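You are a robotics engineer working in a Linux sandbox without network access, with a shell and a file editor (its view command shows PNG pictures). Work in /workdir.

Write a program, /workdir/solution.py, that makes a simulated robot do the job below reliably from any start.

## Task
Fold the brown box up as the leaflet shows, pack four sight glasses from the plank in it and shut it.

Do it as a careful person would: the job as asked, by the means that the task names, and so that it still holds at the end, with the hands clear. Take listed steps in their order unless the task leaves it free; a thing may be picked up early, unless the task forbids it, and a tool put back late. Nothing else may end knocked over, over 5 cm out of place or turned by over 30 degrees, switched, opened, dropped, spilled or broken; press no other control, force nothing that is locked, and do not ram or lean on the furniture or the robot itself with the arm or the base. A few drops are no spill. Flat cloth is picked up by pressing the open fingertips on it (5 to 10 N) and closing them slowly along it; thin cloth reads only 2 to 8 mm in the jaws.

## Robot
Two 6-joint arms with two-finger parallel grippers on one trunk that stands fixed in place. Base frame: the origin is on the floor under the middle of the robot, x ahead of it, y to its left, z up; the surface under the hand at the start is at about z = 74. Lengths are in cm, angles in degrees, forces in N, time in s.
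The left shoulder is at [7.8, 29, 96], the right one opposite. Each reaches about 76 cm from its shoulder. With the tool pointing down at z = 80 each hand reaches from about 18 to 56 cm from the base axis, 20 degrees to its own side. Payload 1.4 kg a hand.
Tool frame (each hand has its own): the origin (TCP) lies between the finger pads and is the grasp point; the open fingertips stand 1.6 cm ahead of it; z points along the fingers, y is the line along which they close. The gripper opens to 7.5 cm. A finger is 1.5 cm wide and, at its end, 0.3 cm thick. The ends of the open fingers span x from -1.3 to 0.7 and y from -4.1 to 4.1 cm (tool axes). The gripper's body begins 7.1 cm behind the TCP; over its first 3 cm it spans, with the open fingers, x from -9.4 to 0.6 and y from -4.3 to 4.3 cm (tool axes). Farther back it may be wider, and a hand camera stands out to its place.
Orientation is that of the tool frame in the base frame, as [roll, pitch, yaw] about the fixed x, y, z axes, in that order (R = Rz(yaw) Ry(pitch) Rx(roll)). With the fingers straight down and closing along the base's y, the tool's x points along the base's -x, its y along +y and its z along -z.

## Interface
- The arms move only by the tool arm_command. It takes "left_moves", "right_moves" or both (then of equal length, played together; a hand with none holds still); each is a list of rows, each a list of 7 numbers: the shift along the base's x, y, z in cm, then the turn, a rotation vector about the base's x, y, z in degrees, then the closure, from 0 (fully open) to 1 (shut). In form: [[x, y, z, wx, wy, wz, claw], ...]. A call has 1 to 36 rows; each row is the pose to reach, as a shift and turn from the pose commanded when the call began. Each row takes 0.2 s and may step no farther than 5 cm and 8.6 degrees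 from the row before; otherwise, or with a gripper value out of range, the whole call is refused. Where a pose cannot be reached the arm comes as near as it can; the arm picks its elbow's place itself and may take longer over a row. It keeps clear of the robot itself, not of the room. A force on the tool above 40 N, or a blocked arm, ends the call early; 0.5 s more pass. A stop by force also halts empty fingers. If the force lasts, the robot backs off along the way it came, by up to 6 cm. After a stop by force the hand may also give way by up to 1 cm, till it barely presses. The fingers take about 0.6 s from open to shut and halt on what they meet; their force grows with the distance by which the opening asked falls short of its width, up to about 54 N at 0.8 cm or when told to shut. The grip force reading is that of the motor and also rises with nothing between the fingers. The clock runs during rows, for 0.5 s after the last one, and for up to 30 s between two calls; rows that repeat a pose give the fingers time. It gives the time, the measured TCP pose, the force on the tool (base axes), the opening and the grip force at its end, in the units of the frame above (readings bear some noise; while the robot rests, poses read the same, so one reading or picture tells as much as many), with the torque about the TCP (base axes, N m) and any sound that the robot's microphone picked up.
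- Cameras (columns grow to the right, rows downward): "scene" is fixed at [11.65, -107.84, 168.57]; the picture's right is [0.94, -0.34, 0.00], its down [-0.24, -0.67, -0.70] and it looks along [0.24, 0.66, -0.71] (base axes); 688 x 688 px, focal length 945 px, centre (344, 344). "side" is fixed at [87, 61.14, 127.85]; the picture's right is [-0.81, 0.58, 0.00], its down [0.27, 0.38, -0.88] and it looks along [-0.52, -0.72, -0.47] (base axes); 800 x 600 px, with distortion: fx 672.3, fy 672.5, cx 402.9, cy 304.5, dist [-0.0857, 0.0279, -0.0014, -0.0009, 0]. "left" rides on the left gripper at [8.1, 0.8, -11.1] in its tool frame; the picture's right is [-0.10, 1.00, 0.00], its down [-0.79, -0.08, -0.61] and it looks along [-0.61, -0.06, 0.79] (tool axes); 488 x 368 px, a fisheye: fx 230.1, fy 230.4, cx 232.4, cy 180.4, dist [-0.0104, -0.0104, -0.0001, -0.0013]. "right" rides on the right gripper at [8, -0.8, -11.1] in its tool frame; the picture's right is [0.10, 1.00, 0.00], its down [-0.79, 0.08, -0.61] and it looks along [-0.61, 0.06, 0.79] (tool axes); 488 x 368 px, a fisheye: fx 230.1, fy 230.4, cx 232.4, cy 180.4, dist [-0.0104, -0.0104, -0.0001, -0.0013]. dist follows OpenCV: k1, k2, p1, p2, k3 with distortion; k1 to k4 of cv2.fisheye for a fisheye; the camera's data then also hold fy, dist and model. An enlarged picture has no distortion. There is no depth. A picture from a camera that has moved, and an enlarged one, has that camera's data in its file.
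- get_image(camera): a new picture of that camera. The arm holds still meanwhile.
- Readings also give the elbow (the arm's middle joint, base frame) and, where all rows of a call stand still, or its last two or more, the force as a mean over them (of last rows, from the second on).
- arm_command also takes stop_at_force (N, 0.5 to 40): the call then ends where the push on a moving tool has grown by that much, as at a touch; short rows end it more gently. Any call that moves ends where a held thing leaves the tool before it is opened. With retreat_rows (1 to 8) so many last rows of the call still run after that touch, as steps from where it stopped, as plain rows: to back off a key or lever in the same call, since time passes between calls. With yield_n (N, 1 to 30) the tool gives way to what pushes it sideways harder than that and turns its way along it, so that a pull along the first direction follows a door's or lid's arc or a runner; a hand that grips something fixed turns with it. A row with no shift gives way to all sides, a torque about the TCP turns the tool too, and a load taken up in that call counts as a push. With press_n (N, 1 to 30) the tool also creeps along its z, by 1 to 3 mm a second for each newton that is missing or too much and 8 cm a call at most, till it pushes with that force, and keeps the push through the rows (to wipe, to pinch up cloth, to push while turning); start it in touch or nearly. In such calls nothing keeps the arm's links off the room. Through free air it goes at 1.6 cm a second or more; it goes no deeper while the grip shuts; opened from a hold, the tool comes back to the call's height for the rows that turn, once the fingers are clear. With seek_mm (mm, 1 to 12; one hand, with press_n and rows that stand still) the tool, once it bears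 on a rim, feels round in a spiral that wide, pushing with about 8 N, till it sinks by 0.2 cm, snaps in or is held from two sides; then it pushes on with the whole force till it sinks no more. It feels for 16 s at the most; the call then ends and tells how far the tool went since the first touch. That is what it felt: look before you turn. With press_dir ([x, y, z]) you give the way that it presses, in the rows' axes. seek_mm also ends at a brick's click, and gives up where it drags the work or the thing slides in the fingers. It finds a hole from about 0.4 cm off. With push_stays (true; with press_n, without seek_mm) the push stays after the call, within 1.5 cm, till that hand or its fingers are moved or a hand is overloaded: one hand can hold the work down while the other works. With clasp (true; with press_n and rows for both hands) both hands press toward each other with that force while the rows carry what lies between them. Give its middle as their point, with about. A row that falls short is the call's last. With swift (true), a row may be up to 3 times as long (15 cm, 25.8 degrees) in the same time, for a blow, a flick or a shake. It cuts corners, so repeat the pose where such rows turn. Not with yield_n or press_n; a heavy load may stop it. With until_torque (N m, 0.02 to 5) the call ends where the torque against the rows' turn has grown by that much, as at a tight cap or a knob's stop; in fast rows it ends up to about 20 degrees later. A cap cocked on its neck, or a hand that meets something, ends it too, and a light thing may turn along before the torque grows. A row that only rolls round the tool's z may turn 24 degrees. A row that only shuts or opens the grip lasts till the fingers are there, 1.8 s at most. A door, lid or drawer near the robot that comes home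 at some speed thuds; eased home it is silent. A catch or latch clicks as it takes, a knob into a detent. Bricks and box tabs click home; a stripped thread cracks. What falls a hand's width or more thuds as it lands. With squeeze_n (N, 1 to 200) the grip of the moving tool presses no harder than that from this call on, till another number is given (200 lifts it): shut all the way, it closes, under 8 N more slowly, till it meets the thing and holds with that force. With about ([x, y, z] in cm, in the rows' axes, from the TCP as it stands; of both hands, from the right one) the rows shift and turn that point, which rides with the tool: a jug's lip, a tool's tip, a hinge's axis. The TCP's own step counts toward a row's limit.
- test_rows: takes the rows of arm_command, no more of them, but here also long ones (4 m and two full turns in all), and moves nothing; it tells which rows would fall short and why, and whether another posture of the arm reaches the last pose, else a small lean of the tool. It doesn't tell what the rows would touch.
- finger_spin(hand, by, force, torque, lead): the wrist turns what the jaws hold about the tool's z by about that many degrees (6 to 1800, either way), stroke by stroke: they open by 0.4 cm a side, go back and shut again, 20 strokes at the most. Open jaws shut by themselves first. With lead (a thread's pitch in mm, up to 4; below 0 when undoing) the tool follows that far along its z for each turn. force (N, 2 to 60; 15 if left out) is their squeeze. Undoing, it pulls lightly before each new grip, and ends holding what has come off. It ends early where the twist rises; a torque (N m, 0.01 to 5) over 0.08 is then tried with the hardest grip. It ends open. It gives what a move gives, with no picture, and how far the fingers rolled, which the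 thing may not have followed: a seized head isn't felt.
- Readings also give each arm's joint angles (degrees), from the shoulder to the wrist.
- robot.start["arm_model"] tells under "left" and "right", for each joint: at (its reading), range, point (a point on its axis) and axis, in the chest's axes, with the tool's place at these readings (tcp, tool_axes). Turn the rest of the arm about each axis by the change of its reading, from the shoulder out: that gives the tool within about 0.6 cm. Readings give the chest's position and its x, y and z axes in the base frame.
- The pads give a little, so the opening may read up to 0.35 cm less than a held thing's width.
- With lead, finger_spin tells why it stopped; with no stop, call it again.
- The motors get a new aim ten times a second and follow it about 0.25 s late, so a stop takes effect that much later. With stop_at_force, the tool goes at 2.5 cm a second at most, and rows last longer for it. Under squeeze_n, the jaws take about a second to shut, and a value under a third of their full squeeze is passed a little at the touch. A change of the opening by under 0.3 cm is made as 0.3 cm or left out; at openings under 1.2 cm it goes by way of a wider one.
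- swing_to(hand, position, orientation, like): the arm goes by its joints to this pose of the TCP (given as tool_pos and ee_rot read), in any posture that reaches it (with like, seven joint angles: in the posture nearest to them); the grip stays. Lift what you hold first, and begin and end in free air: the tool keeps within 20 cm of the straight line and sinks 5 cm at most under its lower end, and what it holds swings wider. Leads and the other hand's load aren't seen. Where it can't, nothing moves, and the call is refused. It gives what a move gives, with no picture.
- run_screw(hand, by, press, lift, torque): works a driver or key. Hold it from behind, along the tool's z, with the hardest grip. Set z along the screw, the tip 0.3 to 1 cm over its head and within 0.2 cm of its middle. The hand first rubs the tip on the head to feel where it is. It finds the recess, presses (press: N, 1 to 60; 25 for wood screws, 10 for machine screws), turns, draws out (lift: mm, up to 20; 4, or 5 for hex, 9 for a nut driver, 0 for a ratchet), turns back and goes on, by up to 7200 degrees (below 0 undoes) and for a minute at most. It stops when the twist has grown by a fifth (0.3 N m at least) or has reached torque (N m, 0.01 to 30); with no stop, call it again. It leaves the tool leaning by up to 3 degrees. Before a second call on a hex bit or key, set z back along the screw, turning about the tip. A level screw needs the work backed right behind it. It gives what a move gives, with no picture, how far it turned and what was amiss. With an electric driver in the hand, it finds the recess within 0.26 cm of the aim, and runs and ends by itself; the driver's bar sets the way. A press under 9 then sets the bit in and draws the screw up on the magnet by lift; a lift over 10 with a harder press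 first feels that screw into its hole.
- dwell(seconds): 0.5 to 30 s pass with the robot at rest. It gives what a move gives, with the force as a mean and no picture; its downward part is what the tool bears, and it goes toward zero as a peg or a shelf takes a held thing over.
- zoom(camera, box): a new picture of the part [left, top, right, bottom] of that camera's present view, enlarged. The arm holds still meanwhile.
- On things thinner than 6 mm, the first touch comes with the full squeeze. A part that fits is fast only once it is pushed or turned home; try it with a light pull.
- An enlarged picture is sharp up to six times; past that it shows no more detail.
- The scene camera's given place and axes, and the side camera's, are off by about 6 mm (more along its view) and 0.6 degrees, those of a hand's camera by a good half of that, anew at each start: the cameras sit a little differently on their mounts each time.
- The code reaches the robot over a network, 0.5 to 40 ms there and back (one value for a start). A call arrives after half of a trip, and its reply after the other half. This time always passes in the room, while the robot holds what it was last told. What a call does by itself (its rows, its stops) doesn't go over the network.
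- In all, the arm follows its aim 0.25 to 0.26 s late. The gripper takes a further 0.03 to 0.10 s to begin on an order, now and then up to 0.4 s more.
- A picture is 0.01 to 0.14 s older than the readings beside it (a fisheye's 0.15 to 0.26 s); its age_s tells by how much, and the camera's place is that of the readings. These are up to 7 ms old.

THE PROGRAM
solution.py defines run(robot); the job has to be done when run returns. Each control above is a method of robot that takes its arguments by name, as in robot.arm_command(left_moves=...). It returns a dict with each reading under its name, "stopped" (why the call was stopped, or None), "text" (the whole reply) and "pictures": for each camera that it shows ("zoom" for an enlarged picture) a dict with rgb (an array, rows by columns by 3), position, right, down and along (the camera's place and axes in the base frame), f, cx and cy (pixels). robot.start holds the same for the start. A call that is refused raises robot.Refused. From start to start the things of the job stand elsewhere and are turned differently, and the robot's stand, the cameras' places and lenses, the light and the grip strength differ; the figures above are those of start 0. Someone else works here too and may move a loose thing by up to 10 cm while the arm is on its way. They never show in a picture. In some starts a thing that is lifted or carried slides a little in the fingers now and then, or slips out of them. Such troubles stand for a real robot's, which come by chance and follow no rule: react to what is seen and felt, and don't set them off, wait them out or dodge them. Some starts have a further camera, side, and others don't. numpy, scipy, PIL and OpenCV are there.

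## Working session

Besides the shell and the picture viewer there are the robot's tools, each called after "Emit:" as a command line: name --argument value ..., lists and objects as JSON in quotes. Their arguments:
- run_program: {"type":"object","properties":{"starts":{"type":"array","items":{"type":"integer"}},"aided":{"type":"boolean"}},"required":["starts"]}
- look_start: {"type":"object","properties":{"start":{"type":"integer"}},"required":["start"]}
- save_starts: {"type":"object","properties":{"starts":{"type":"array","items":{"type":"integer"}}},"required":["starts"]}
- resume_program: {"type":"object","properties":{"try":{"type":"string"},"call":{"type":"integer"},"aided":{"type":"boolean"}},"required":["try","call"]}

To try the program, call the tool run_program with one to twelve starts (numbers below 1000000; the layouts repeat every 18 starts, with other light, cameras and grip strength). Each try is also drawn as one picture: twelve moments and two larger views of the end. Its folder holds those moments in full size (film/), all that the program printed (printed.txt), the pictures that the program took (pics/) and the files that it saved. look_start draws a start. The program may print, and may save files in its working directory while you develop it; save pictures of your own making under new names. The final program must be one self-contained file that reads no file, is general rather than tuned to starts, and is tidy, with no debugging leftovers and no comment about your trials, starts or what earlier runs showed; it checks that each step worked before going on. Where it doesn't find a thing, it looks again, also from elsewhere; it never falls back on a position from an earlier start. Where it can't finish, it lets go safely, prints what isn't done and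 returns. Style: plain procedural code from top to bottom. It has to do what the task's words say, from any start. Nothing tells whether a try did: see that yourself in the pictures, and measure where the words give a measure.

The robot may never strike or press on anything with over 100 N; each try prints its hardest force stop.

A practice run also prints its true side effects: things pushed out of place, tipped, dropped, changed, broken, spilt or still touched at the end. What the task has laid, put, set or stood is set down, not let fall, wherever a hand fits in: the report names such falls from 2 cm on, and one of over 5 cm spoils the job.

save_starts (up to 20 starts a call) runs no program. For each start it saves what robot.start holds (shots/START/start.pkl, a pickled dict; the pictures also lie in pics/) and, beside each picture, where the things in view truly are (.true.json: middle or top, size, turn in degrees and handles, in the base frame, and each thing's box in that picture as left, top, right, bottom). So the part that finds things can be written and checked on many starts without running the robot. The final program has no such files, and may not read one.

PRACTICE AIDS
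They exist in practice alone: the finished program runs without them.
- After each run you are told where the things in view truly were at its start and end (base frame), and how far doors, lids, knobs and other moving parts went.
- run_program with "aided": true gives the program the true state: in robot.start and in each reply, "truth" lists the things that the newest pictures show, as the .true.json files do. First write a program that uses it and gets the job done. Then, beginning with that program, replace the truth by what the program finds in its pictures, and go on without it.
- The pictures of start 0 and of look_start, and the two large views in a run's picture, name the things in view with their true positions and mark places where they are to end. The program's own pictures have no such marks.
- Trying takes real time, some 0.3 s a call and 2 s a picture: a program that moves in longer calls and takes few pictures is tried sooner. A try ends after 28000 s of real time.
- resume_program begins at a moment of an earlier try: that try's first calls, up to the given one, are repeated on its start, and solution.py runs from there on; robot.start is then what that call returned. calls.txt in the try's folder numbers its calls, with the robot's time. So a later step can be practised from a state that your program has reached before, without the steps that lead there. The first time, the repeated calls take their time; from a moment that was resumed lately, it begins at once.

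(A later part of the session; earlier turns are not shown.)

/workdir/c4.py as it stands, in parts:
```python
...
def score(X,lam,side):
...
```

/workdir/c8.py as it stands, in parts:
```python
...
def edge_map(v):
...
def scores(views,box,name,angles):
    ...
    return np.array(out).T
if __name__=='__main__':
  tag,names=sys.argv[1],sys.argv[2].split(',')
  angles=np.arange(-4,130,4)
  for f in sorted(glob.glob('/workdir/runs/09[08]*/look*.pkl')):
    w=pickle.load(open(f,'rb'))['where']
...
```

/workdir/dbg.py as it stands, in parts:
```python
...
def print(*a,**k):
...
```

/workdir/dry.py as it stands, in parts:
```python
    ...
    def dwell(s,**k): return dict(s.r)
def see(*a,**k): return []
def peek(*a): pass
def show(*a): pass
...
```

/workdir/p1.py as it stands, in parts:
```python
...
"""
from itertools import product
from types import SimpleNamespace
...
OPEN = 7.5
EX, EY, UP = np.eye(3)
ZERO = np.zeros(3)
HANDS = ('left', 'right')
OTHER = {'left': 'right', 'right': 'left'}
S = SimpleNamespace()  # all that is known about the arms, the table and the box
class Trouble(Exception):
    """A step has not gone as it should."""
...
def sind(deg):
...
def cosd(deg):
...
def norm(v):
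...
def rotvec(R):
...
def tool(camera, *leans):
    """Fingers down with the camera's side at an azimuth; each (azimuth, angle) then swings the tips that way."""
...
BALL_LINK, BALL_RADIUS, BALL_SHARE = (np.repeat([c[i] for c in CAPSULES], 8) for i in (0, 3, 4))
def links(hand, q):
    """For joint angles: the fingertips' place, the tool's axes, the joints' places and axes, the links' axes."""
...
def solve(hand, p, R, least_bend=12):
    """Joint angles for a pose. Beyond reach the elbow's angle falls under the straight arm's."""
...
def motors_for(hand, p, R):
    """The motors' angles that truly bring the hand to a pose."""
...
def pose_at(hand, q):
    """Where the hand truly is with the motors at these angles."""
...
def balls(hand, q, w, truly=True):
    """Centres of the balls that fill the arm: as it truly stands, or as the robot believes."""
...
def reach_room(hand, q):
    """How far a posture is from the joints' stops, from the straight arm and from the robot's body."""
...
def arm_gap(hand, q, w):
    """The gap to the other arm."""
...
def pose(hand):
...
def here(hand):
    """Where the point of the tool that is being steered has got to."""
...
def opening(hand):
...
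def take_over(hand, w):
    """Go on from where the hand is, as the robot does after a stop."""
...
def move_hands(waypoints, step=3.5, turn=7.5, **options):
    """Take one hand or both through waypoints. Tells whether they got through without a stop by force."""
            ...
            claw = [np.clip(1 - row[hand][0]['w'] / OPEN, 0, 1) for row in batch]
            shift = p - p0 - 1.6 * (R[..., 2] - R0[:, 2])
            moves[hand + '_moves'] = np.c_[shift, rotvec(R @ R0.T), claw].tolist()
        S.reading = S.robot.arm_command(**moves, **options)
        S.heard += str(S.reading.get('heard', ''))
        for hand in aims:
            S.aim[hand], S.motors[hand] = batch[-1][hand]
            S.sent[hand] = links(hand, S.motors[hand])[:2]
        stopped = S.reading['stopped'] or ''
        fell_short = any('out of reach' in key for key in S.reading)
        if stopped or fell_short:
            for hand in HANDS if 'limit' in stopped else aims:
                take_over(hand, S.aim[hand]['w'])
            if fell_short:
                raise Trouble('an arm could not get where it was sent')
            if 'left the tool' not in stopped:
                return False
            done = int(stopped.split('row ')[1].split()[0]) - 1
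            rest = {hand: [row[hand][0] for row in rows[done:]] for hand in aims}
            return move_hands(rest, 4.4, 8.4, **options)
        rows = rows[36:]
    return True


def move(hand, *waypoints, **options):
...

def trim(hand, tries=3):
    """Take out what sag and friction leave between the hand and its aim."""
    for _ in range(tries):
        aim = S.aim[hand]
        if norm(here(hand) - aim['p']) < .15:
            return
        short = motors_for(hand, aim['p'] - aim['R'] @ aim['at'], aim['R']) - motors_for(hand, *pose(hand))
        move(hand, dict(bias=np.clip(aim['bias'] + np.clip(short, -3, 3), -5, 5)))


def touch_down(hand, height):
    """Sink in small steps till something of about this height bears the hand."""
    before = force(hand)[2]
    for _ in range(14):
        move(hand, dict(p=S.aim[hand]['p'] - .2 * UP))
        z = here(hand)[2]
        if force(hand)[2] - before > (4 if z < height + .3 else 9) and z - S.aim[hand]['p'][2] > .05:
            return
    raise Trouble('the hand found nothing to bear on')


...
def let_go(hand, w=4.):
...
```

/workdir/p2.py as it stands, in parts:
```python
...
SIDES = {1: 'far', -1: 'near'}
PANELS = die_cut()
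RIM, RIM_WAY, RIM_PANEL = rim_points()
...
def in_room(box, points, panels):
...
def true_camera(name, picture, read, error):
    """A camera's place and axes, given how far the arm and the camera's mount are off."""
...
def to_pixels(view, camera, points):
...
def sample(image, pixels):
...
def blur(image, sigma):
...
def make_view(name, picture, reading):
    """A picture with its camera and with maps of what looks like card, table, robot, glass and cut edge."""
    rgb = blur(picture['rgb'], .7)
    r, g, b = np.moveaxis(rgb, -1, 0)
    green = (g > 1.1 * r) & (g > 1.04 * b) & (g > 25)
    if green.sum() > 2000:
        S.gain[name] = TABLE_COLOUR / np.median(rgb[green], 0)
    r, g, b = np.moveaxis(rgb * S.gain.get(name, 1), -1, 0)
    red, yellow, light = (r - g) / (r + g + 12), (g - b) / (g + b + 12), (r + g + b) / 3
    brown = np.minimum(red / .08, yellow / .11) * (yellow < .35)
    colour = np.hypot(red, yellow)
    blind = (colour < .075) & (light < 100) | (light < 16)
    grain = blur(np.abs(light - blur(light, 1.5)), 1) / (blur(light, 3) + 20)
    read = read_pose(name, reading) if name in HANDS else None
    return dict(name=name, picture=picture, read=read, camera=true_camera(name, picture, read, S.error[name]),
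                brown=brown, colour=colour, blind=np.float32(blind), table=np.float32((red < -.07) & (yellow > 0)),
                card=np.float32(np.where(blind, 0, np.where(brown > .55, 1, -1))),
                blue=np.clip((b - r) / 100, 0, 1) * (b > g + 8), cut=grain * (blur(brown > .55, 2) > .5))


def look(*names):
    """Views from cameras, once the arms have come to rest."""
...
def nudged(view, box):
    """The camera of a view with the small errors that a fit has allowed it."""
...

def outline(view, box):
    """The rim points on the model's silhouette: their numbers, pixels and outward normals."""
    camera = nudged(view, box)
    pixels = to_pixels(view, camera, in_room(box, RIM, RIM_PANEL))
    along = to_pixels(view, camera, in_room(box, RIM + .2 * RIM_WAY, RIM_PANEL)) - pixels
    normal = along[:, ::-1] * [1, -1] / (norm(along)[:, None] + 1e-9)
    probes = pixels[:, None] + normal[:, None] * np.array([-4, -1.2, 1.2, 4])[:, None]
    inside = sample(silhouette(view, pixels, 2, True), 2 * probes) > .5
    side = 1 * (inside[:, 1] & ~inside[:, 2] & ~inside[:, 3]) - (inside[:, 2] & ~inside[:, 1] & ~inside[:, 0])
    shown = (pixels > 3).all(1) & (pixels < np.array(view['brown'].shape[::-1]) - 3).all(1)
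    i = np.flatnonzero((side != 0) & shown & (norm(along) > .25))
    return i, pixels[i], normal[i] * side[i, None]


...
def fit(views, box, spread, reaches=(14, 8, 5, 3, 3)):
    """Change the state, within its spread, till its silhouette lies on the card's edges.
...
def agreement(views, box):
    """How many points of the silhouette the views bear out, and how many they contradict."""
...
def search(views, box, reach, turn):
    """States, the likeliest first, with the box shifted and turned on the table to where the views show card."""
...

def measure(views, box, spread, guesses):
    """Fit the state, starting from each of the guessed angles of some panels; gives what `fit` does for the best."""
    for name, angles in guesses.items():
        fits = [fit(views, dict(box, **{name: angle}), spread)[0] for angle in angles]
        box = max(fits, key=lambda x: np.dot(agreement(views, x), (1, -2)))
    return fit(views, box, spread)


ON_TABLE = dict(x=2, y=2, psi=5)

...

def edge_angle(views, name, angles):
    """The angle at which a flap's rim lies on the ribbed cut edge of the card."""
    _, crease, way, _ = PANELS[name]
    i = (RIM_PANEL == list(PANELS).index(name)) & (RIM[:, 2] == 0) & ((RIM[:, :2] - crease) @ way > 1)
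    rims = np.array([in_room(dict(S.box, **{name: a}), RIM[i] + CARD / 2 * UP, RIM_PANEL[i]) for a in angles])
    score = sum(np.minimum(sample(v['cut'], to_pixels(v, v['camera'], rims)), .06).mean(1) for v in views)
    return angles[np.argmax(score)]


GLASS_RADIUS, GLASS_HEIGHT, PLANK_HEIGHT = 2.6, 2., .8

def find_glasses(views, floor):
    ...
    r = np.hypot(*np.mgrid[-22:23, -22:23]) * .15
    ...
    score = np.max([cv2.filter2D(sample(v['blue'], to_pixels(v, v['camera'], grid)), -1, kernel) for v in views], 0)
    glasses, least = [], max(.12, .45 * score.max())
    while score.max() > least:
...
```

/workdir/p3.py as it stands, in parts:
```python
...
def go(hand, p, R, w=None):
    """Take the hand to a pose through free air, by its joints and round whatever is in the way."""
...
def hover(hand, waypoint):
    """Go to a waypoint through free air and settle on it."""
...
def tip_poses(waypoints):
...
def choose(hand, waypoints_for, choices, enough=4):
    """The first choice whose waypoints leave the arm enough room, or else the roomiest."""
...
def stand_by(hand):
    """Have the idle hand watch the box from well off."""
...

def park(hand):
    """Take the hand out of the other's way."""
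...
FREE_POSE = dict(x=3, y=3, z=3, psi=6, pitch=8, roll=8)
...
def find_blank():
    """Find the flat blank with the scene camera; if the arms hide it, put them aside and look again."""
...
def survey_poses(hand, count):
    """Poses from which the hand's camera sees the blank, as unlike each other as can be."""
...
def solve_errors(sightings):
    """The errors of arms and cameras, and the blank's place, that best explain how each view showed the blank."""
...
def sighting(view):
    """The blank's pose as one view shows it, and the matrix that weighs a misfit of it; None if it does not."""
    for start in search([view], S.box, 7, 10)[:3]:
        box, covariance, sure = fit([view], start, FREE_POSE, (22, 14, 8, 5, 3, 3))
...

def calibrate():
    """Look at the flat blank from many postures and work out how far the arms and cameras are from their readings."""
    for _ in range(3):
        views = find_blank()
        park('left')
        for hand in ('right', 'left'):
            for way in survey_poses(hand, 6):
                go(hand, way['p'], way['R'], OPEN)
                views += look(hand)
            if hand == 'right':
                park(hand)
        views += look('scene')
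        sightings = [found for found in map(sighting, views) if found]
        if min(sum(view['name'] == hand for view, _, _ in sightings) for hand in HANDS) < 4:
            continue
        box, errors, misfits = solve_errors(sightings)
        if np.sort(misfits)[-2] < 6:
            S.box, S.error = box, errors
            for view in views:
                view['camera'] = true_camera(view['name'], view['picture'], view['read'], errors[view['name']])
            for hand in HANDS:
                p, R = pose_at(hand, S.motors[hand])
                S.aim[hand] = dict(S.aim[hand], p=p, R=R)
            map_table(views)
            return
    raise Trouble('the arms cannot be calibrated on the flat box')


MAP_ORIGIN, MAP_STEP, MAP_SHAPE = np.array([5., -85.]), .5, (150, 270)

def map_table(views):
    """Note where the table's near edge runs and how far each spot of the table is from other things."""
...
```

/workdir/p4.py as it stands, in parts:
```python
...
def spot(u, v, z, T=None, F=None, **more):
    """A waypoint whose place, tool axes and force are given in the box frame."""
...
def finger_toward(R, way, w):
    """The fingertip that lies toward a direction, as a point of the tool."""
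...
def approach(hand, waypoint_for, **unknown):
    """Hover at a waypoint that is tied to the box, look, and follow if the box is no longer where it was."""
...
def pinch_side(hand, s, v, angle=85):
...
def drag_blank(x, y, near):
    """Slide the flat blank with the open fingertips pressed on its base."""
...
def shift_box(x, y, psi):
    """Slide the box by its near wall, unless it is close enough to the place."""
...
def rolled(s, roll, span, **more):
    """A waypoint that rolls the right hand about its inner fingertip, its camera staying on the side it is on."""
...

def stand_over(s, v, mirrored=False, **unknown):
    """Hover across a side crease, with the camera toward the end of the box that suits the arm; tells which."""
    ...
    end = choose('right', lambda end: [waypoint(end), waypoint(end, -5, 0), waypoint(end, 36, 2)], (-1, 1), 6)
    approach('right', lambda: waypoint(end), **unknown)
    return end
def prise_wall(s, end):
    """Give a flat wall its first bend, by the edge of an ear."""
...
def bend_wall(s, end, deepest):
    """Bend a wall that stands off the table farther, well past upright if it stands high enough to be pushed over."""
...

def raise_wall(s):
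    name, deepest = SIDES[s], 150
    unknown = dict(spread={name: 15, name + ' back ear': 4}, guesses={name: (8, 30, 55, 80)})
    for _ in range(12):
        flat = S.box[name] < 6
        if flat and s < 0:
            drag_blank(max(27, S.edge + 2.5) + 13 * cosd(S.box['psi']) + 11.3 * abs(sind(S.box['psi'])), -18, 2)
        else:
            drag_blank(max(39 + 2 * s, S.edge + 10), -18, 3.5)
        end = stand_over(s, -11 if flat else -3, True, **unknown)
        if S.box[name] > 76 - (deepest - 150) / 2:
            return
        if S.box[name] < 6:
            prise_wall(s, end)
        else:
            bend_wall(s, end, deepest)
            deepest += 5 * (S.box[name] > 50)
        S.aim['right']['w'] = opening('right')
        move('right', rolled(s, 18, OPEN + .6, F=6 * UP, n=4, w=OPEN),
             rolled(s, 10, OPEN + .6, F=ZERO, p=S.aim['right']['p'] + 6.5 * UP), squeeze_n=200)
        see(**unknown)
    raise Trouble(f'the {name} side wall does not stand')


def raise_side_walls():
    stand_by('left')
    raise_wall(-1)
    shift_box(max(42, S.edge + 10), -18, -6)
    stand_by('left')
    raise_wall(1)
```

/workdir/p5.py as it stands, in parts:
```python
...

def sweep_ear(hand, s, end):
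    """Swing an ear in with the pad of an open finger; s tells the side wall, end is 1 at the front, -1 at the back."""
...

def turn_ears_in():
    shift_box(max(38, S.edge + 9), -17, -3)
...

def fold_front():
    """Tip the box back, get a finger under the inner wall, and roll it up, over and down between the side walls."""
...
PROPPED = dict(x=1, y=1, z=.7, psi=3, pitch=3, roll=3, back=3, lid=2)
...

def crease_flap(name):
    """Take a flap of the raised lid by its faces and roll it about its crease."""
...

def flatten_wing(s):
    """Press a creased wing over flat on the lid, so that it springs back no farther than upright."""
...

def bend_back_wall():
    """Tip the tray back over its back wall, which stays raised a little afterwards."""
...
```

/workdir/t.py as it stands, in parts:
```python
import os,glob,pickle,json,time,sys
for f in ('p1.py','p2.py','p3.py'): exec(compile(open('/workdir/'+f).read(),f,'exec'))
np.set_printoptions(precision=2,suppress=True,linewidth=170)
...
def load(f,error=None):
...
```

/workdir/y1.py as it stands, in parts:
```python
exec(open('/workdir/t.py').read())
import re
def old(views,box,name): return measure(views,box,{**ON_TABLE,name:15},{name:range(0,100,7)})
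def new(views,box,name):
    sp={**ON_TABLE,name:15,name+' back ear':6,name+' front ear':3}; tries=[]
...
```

```bash
cd /workdir && cat > c10.py <<'E'
exec(open('/workdir/c8.py').read().split("if __name__")[0])
angles=np.arange(-4,116,4); R=[]
for tag,names,no,sp in (('turn_ears_in',"far front ear,near front ear,far back ear,near back ear",'xx',dict(far=10,near=10)),('bend_back','far wing,near wing,tuck','pinch',dict(back=8)),('flatten_wing','far wing,near wing,tuck','xx',{}),('crease_flap','far wing,near wing,tuck','xx',PROPPED)):
  for f in sorted(glob.glob('/workdir/runs/09[08]*/look*.pkl')):
    w=pickle.load(open(f,'rb'))['where']
    if tag not in w or no in w: continue
    o=load(f); V=o['views']; [edge_map(v) for v in V]; box=fit(V,S.box,dict(ON_TABLE,**sp))[0]
    for n in names.split(','):
        if n not in o['true']: continue
        c,e=scores(V,box,n,angles); ag=np.array([agreement(V,dict(box,**{n:a})) for a in angles])
        R.append((tag+('p' if 'pinch' in w else ''),n,f,o['true'][n],e/.06,ag))
pickle.dump(R,open('/tmp/R.pkl','wb'))
E
time python3 c10.py; cat > c11.py <<'E'
import pickle,numpy as np
R=pickle.load(open('/tmp/R.pkl','rb')); angles=np.arange(-4,116,4)
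for K,B in ((1e9,2),(160,2),(80,2),(40,2),(20,2),(80,4),(160,6),(1e-3,2)):
    err={}
    for tag,n,f,t,e,ag in R: err.setdefault(tag,[]).append(angles[np.argmax(e+ag@(1,-B)/K)]-t)
    print(K,B,*[f"{k}: {np.sum(np.abs(v)>9)}/{np.sum(np.abs(v)>20)}/{len(v)}" for k,v in err.items()])
for tag,n,f,t,e,ag in R:
    a=angles[np.argmax(e+ag@(1,-2)/40)]
    if abs(a-t)>9: print(tag,n,f[14:],t,a)
E
python3 c11.py
```

```text
Traceback (most recent call last):
  File "/workdir/c10.py", line 3, in <module>
    for tag,names,no,sp in (('turn_ears_in',"far front ear,near front ear,far back ear,near back ear",'xx',dict(far=10,near=10)),('bend_back','far wing,near wing,tuck','pinch',dict(back=8)),('flatten_wing','far wing,near wing,tuck','xx',{}),('crease_flap','far wing,near wing,tuck','xx',PROPPED)):
                                                                                                                                                                                                                                                                                               ^^^^^^^
NameError: name 'PROPPED' is not defined

real	0m0.938s
user	0m1.057s
sys	0m0.065s
Traceback (most recent call last):
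  File "/workdir/c11.py", line 2, in <module>
    R=pickle.load(open('/tmp/R.pkl','rb')); angles=np.arange(-4,116,4)
                  ~~~~^^^^^^^^^^^^^^^^^^^
FileNotFoundError: [Errno 2] No such file or directory: '/tmp/R.pkl'
```

```bash
cd /workdir && sed -i "s/for f in ('p1.py','p2.py','p3.py'):/for f in sorted(os.path.basename(g) for g in glob.glob('\/workdir\/p[1-9].py')):/" t.py && cat >> t.py <<'E'
def restore(f):
    o=load(f); vars(S).update(o['state']); S.reading=o['reading']; return o
E
time python3 c10.py; python3 c11.py
```

```text
1000000000.0 2 turn_ears_inp: 4/1/57 turn_ears_in: 2/1/38 bend_back: 6/0/18 flatten_wing: 7/4/36 crease_flap: 2/1/34
160 2 turn_ears_inp: 3/1/57 turn_ears_in: 2/1/38 bend_back: 0/0/18 flatten_wing: 4/1/36 crease_flap: 1/0/34
80 2 turn_ears_inp: 3/1/57 turn_ears_in: 1/0/38 bend_back: 0/0/18 flatten_wing: 3/0/36 crease_flap: 1/0/34
40 2 turn_ears_inp: 2/1/57 turn_ears_in: 2/1/38 bend_back: 0/0/18 flatten_wing: 3/0/36 crease_flap: 1/0/34
20 2 turn_ears_inp: 4/1/57 turn_ears_in: 5/2/38 bend_back: 1/0/18 flatten_wing: 4/0/36 crease_flap: 2/1/34
80 4 turn_ears_inp: 3/1/57 turn_ears_in: 1/0/38 bend_back: 0/0/18 flatten_wing: 3/0/36 crease_flap: 1/0/34
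160 6 turn_ears_inp: 3/1/57 turn_ears_in: 2/1/38 bend_back: 0/0/18 flatten_wing: 4/1/36 crease_flap: 1/0/34
0.001 2 turn_ears_inp: 16/6/57 turn_ears_in: 19/7/38 bend_back: 4/0/18 flatten_wing: 4/1/36 crease_flap: 3/2/34
turn_ears_in near front ear 098_start0/look0580.pkl 84.0 4
turn_ears_inp far front ear 098_start4/look0610.pkl -1.3 8
turn_ears_inp far back ear 098_start7/look0638.pkl -0.0 56
turn_ears_in far front ear 098_start8/look0542.pkl 85.6 96
flatten_wing far wing 090_start1/look0593.pkl 58.2 68
flatten_wing near wing 098_start6/look0737.pkl 57.8 72
flatten_wing near wing 098_start6/look0759.pkl 96.3 108
crease_flap near wing 098_start8/look0668.pkl 58.0 48
real	2m9.818s
user	2m8.305s
sys	0m0.885s
```

```bash
cd /workdir && mkdir -p old/v11 && cp p?.py old/v11/ && cat > ed.py <<'E'
def sub(f,a,b):
    s=open('/workdir/'+f).read(); assert s.count(a)==1,(f,s.count(a),a); open('/workdir/'+f,'w').write(s.replace(a,b))
def between(f,a,b,new):
    """replace from the start of a up to the start of b"""
    s=open('/workdir/'+f).read(); assert s.count(a)==1,(f,s.count(a),a); i=s.index(a); j=s.index(b,i+1) if b else len(s); open('/workdir/'+f,'w').write(s[:i]+new+s[j:])
E
python3 - <<'E'
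exec(open('/workdir/ed.py').read())
sub('p1.py','from itertools import product','import re\nfrom contextlib import suppress\nfrom itertools import product')
between('p1.py',"        stopped = S.reading['stopped'] or ''","        rows = rows[36:]",'''        short = [str(text) for key, text in S.reading.items() if 'out of reach' in key]
        why = S.reading['stopped'] or ' '.join(short)
        if why:
            for hand in HANDS if 'limit' in why else aims:
                take_over(hand, S.aim[hand]['w'])
            if any(float(cm) > 3 for cm in re.findall(r'short by ([\\d.]+) cm', why)):
                raise Trouble('an arm could not get where it was sent')
            if S.reading['stopped'] and 'left the tool' not in why:
                return False
            rest = rows[int(re.search(r'row (\\d+)', why)[1]) - (not short):]
            return not rest or move_hands({hand: [row[hand][0] for row in rest] for hand in aims}, 4.4, 8.4, **options)
''')
between('p1.py','def trim(','def touch_down','''def trim(hand, tries=3):
    """Take out what sag and friction leave between the hand and its aim."""
    for _ in range(tries):
        aim = S.aim[hand]
        if norm(aim['p'] - here(hand)) < .15:
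            return
        places, axes = links(hand, S.motors[hand])[2:4]
        effect = np.c_[np.radians(np.cross(axes, aim['p'] - places)), .12 * axes]
        off = np.r_[aim['p'] - here(hand), .12 * rotvec(aim['R'] @ pose(hand)[1].T)]
        change = np.linalg.solve(effect @ effect.T + .001 * np.eye(6), effect @ off)
        bias = aim['bias'] + change / max(1, np.abs(change).max() / 3)
        move(hand, dict(bias=bias / max(1, np.abs(bias).max() / 6)))


''')
# vision
sub('p2.py',"like card, table, robot, glass and cut edge.","like card, table, robot and glass, and of its gradients.")
sub('p2.py',"    grain = blur(np.abs(light - blur(light, 1.5)), 1) / (blur(light, 3) + 20)\n","    slopes = np.gradient(np.log(blur(picture['rgb'].mean(2), .8) + 12))[::-1]\n")
sub('p2.py',"cut=grain * (blur(brown > .55, 2) > .5))","slopes=slopes)")
between('p2.py','def outline(view','    probes = pixels[:, None] + normal','''def rim_in_view(view, box):
    """The rim points' pixels, the rim's normals there, and whether it is seen from the side."""
    camera = nudged(view, box)
    pixels = to_pixels(view, camera, in_room(box, RIM, RIM_PANEL))
    along = to_pixels(view, camera, in_room(box, RIM + .2 * RIM_WAY, RIM_PANEL)) - pixels
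    return pixels, along[:, ::-1] * [1, -1] / (norm(along)[:, None] + 1e-9), norm(along) > .25


def outline(view, box):
    """The rim points on the model's silhouette: their numbers, pixels and outward normals."""
    pixels, normal, sideways = rim_in_view(view, box)
''')
sub('p2.py',"shown & (norm(along) > .25))","shown & sideways)")
between('p2.py','def measure(views','ON_TABLE =','''def credit(views, box):
    good, bad = agreement(views, box)
    return good - 2 * bad


def measure(views, box, spread, guesses):
    """Fit the state, starting from each of the guessed angles of some panels; gives what `fit` does for the best."""
    for name, angles in guesses.items():
        fits = [fit(views, dict(box, **{name: angle}), spread)[0] for angle in angles]
        box = max(fits, key=lambda x: credit(views, x))
    return fit(views, box, spread)


''')
between('p2.py','def edge_angle','GLASS_RADIUS, GLASS','''def flap_angle(views, name):
    """The angle at which a flap's rim lies on edges in the pictures, also where it stands before other card."""
    _, crease, way, _ = PANELS[name]
    i = (RIM_PANEL == list(PANELS).index(name)) & ((RIM[:, :2] - crease) @ way > .8)

    def merit(angle):
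        box = dict(S.box, **{name: angle})
        total = credit(views, box) / 80
        for view in views:
            pixels, normals, _ = rim_in_view(view, box)
            probes = pixels[i] + normals[i] * np.arange(-1.5, 2)[:, None, None]
            slope = np.abs(sum(sample(image, probes) * n for image, n in zip(view['slopes'], normals[i].T))).max(0)
            total += np.mean(np.minimum(slope / .06, 1) * (sample(view['brown'], probes).max(0) > .6))
        return total

    return max(np.arange(0., 112, 4), key=merit)


''')
sub('p2.py',"max(.12, .45 * score.max())","max(.12, .25 * score.max())")
# calibration
between('p3.py','    for start in search([view]','def calibrate','''    fits = [fit([view], x, FREE_POSE, (22, 14, 8, 5, 3, 3)) for x in [S.box, *search([view], S.box, 7, 10)[:3]]]
    box, covariance, sure = max(fits, key=lambda f: credit([view], f[0]))
    return (view, box, np.linalg.cholesky(np.linalg.inv(covariance)).T) if sure else None


''')
between('p3.py','def calibrate','MAP_ORIGIN, MAP','''def calibrate():
    """Look at the flat blank from many postures and work out how far the arms and cameras are from their readings."""
    views = find_blank()
    park('left')
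    for hand in ('right', 'left'):
        for way in survey_poses(hand, 6):
            go(hand, way['p'], way['R'], OPEN)
            views += look(hand)
        park(hand)
    views += look('scene')
    sightings = [found for found in map(sighting, views) if found]
    while True:
        names = [view['name'] for view, _, _ in sightings]
        if min(map(names.count, HANDS)) < 4 or names.count('scene') < 2:
            raise Trouble('the views of the flat box do not agree')
        box, errors, misfits = solve_errors(sightings)
        if misfits.max() < 6:
            break
        del sightings[np.argmax(misfits)]
    S.box, S.error = box, errors
    for view in views:
        view['camera'] = true_camera(view['name'], view['picture'], view['read'], errors[view['name']])
    for hand in HANDS:
        p, R = pose_at(hand, S.motors[hand])
        S.aim[hand] = dict(S.aim[hand], p=p, R=R)
    map_table(views)


''')
sub('p3.py','def park(hand):','''def take_stock(*names):
    """Look at the box from well off and find the angles of these panels anew."""
    for hand in HANDS:
        stand_by(hand)
    walls = [name for name in names if any(panel[0] == name for panel in PANELS.values()) or name == 'inner']
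    views = see(dict.fromkeys(walls, 12), dict.fromkeys(walls, (8, 35, 62, 90)))
    S.box.update({name: flap_angle(views, name) for name in names if name not in walls})
    peek('stock', False)  # dev


def park(hand):''')
# walls
between('p4.py','def raise_wall(s)','def raise_side_walls','''def raise_wall(s):
    """Work a side wall up stroke by stroke, looking across at it after each."""
    name, deepest, stuck = SIDES[s], 150, False
    for _ in range(12):
        angle = S.box[name]
        if angle > 76 - (deepest - 150) / 3:
            return
        flat = angle < (14 if stuck else 6)
        if flat and s < 0:
            drag_blank(max(27, S.edge + 2.5) + 13 * cosd(S.box['psi']) + 11.3 * abs(sind(S.box['psi'])), -18, 2)
        else:
            drag_blank(max(39 + 2 * s, S.edge + 10), -18, 3.5)
        end = stand_over(s, -11 if flat else -3, True)
        if flat:
            prise_wall(s, end)
        else:
            bend_wall(s, end, deepest)
            deepest += 5 * (angle > 50)
        S.aim['right']['w'] = opening('right')
        move('right', rolled(s, 18, OPEN + .6, F=6 * UP, n=4, w=OPEN),
             rolled(s, 14, OPEN + .6, F=ZERO, p=S.aim['right']['p'] + 6.5 * UP), squeeze_n=200)
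        hover('right', choose('right', lambda way: [way], [
            spot(s * u, 3 * end, 7.5, tool(90 * end, (90 - 90 * s, roll)), w=OPEN)
            for u, roll in ((0, 30), (0, 20), (3, 30), (3, 15), (6, 10))]))
        see({name: 15, name + ' back ear': 4}, {name: (8, 30, 55, 80)})
        stuck = not flat and S.box[name] < angle + 3
    raise Trouble(f'the {name} side wall does not stand')


''')
sub('p4.py',"def stand_over(s, v, mirrored=False, **unknown):","def stand_over(s, v, mirrored=False):")
sub('p4.py',"approach('right', lambda: waypoint(end), **unknown)","approach('right', lambda: waypoint(end))")
sub('p4.py',"""    raise_wall(-1)
    shift_box(max(42, S.edge + 10), -18, -6)
    stand_by('left')
""","""    raise_wall(-1)
    if S.box['far'] < 6:
        shift_box(max(42, S.edge + 10), -18, -6)
""")
# ears
between('p5.py','def sweep_ear','def fold_front','''EARS = {'far front ear': (1, 1), 'far back ear': (1, -1), 'near back ear': (-1, -1), 'near front ear': (-1, 1)}


def sweep_ear(hand, name):
    """Swing an ear in with the pad of an open finger, which lifts it a little where it has to pass onto the base."""
    (s, end), camera, w = EARS[name], (270 if hand == 'right' else 90), 3.6

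    def waypoint(T, angle, up=0, off=0):
        normal = np.array([s * cosd(angle), end * sind(angle), 0])
        behind = off + 1.2 * abs(sind(angle)) + .7 * max(0, -cosd(angle))
        u, v, _ = 4.1 * np.array([-s * sind(angle), end * cosd(angle), 0]) + behind * normal
        z, push = np.interp(angle, (45, 105, 150), (1.2, 2, 1.3)), np.interp(angle, (0, 15, 155), (0, 1.5, 4))
        return spot(s * 8.55 + u, end * 8.33 + v, z + up, T, push * normal, w=w, at=finger_toward(T, s * EX, w))

    leans = (8, 18, 28, 0) if end * sind(camera) < 0 else (33, 40, 26)
    T = choose(hand, lambda T: [waypoint(T, angle, up) for angle in (0, 75, 150) for up in (0, 5.7)],
               [tool(camera - yaw, (camera + 180, lean), (90 + 90 * s, side))
                for side, yaw, lean in product((8, -4), (0, 10, 20), leans)])
    hover(hand, waypoint(T, 0, 5.7, 1.5))
    move(hand, waypoint(T, 0, 0, 1.8), *(waypoint(T, angle) for angle in range(0, 151, 15)), step=1)
    show('ear', hand), peek('bent')  # dev
    move(hand, waypoint(T, 110), waypoint(T, 95, 5.7), step=2)
    S.box[name] = 83.


def turn_ears_in():
    """One hand holds the near wall while the other swings in the ears that are still out."""
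    out = [name for name in EARS if S.box[name] < 66]
    if not out or S.box['front'] > 40:
        return
    shift_box(max(39.5, S.edge + 9), -17, -3)
    for hand, v in (('right', 6), ('left', -5)):
        mine = [name for name in out if (name == 'near front ear') == (hand == 'left')]
        if mine:
            stand_by(hand)
            pinch_side(OTHER[hand], -1, v)
            for name in mine:
                sweep_ear(hand, name)
            stand_by(hand)
            let_go(OTHER[hand])
    take_stock(*EARS)
    if min(S.box[name] for name in EARS) < 66:
        raise Trouble('an ear has not gone in')


''')
E
cat > dry_extra2.py <<'E'
E
sed -i 's/^def see(\*a,\*\*k): return \[\]/def see(*a,**k): return []\ndef flap_angle(v,n): return S.box[n]/' dry.py
./dd.sh "raise_side_walls();turn_ears_in();fold_front();click_tabs()" 0 1 3 4 5 7 9 13 16 17
```

```text
0 edge 20.0 39 -18 -16 | 38 -19 -8 | 38 -19 -8 | 38 -14 -5 |
1 edge 24.0 39 -18 -6 | 39 -18 -6 | 39 -18 -6 | 38 -14 -5 |
      r 0.9 3.5 turn_ears_in:42 sweep_ear:23 q 29 70 28 84 11 55
3 edge 20.0 39 -18 -6 | 39 -18 -6 | 39 -18 -6 | 38 -14 -5 |
      r 0.9 3.5 turn_ears_in:42 sweep_ear:23 q 29 70 28 84 11 55
4 edge 24.5 38 -25 -6 | 38 -25 -6 | 38 -25 -6 | 38 -16 -5 |
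5 edge 14.0 38 -14 -26 | 38 -17 -23 | 38 -17 -23 | 37 -12 -15 |
7 edge 15.5 38 -19 -6 | 38 -19 -6 | 38 -19 -6 | 38 -14 -5 |
9 edge 20.5 39 -21 -1 | 39 -21 -1 | 39 -21 -1 | 38 -14 -5 |
13 edge 28.5 39 -20 -6 | 39 -20 -6 | 39 -20 -6 | 38 -14 -5 |
16 edge 23.0 39 -25 -1 | 39 -25 -1 | 39 -25 -1 | 38 -16 0 |
      l 1.4 9.0 click_tabs:89 q -60 45 95 21 29 55
      l 1.4 3.6 click_tabs:99 q -60 45 95 21 29 55
      l 1.4 3.6 click_tabs:100 q -60 45 95 21 29 55
      l 1.3 9.0 click_tabs:106 q -60 45 94 23 29 56
17 edge 29.5 38 -18 -2 | 38 -18 -2 | 38 -18 -2 | 40 -14 -5 |
```

```bash
cd /workdir && cat > c9.py <<'E'
exec(open('/workdir/t.py').read())
o=restore('runs/098_start7/look0657.pkl'); print(S.error['right'][:9], S.error['left'][:9], [S.box[k] for k in ('x','y','psi')])
S.reading['left_opening']=.22
for ll in (32,40,48):
  w=spot(-8.3,6,1.4,tool(90,(270,ll),(0,5))); S.motors['left']=motors_for('left',w['p'],w['R']); print('left',ll,S.motors['left'],reach_room('left',S.motors['left']).round(1))
  s,end,camera,w=1,1,270,3.6
  def waypoint(T, angle, up=0, off=0):
        normal = np.array([s * cosd(angle), end * sind(angle), 0])
        behind = off + 1.2 * abs(sind(angle)) + .7 * max(0, -cosd(angle))
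        u, v, _ = 4.1 * np.array([-s * sind(angle), end * cosd(angle), 0]) + behind * normal
        return spot(s * 8.55 + u, end * 8.33 + v, 1.3 + up, T, ZERO, w=w, at=finger_toward(T, s * EX, w))
  for lean in (8,18,28):
    T=tool(270,(90,lean),(180,8)); q=motors_for('right',*tip_poses([waypoint(T,a,u,o) for a,u,o in ((0,5.7,1.5),(0,3.7,1.5),(0,0,1.5),(75,0,0),(150,0,0))]))
    b=balls('right',q[1],w,False); d=cdist(b,balls('left',S.motors['left'],.2,False))-BALL_RADIUS-BALL_RADIUS[:,None]; i,j=np.unravel_index(d.argmin(),d.shape)
    print('  ',lean,reach_room('right',q).min().round(1),arm_gap('right',q,w),i//8,j//8)
E
python3 c9.py
```

```text
[ 0.02 -0.27  0.05 -6.19  0.12 -2.7  -2.02 -0.69  0.21] [-0.45  2.49 -1.42  1.62  2.78 -0.92  0.73 -0.02  0.64] [np.float64(37.55753702072582), np.float64(-18.91047373918181), np.float64(-3.4883199234777713)]
left 32 [-58.71  39.75 104.15   3.83 -16.54 -31.2 ] 7.3
   8 -2.9 [0.74 1.02 0.6  4.62 5.08] 10 8
   18 7.9 [6.32 5.94 4.87 4.44 5.11] 10 8
   28 12.3 [9.43 8.45 6.53 4.13 5.13] 10 8
left 40 [-56.68  37.88 112.47  -9.19 -21.89 -30.99] 7.3
   8 -2.9 [3.17 3.42 3.05 4.57 5.04] 10 8
   18 7.9 [8.47 8.11 6.68 4.53 5.12] 10 8
   28 12.3 [9.15 9.42 7.69 4.53 5.16] 9 8
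left 48 [-54.56  37.78 119.45 -22.76 -27.42 -30.01] 7.3
   8 -2.9 [5.9  6.13 5.79 4.53 4.99] 10 8
   18 7.9 [8.91 9.63 8.11 4.5  5.08] 9 8
   28 12.3 [8.75 9.36 9.22 4.52 5.22] 3 8
```

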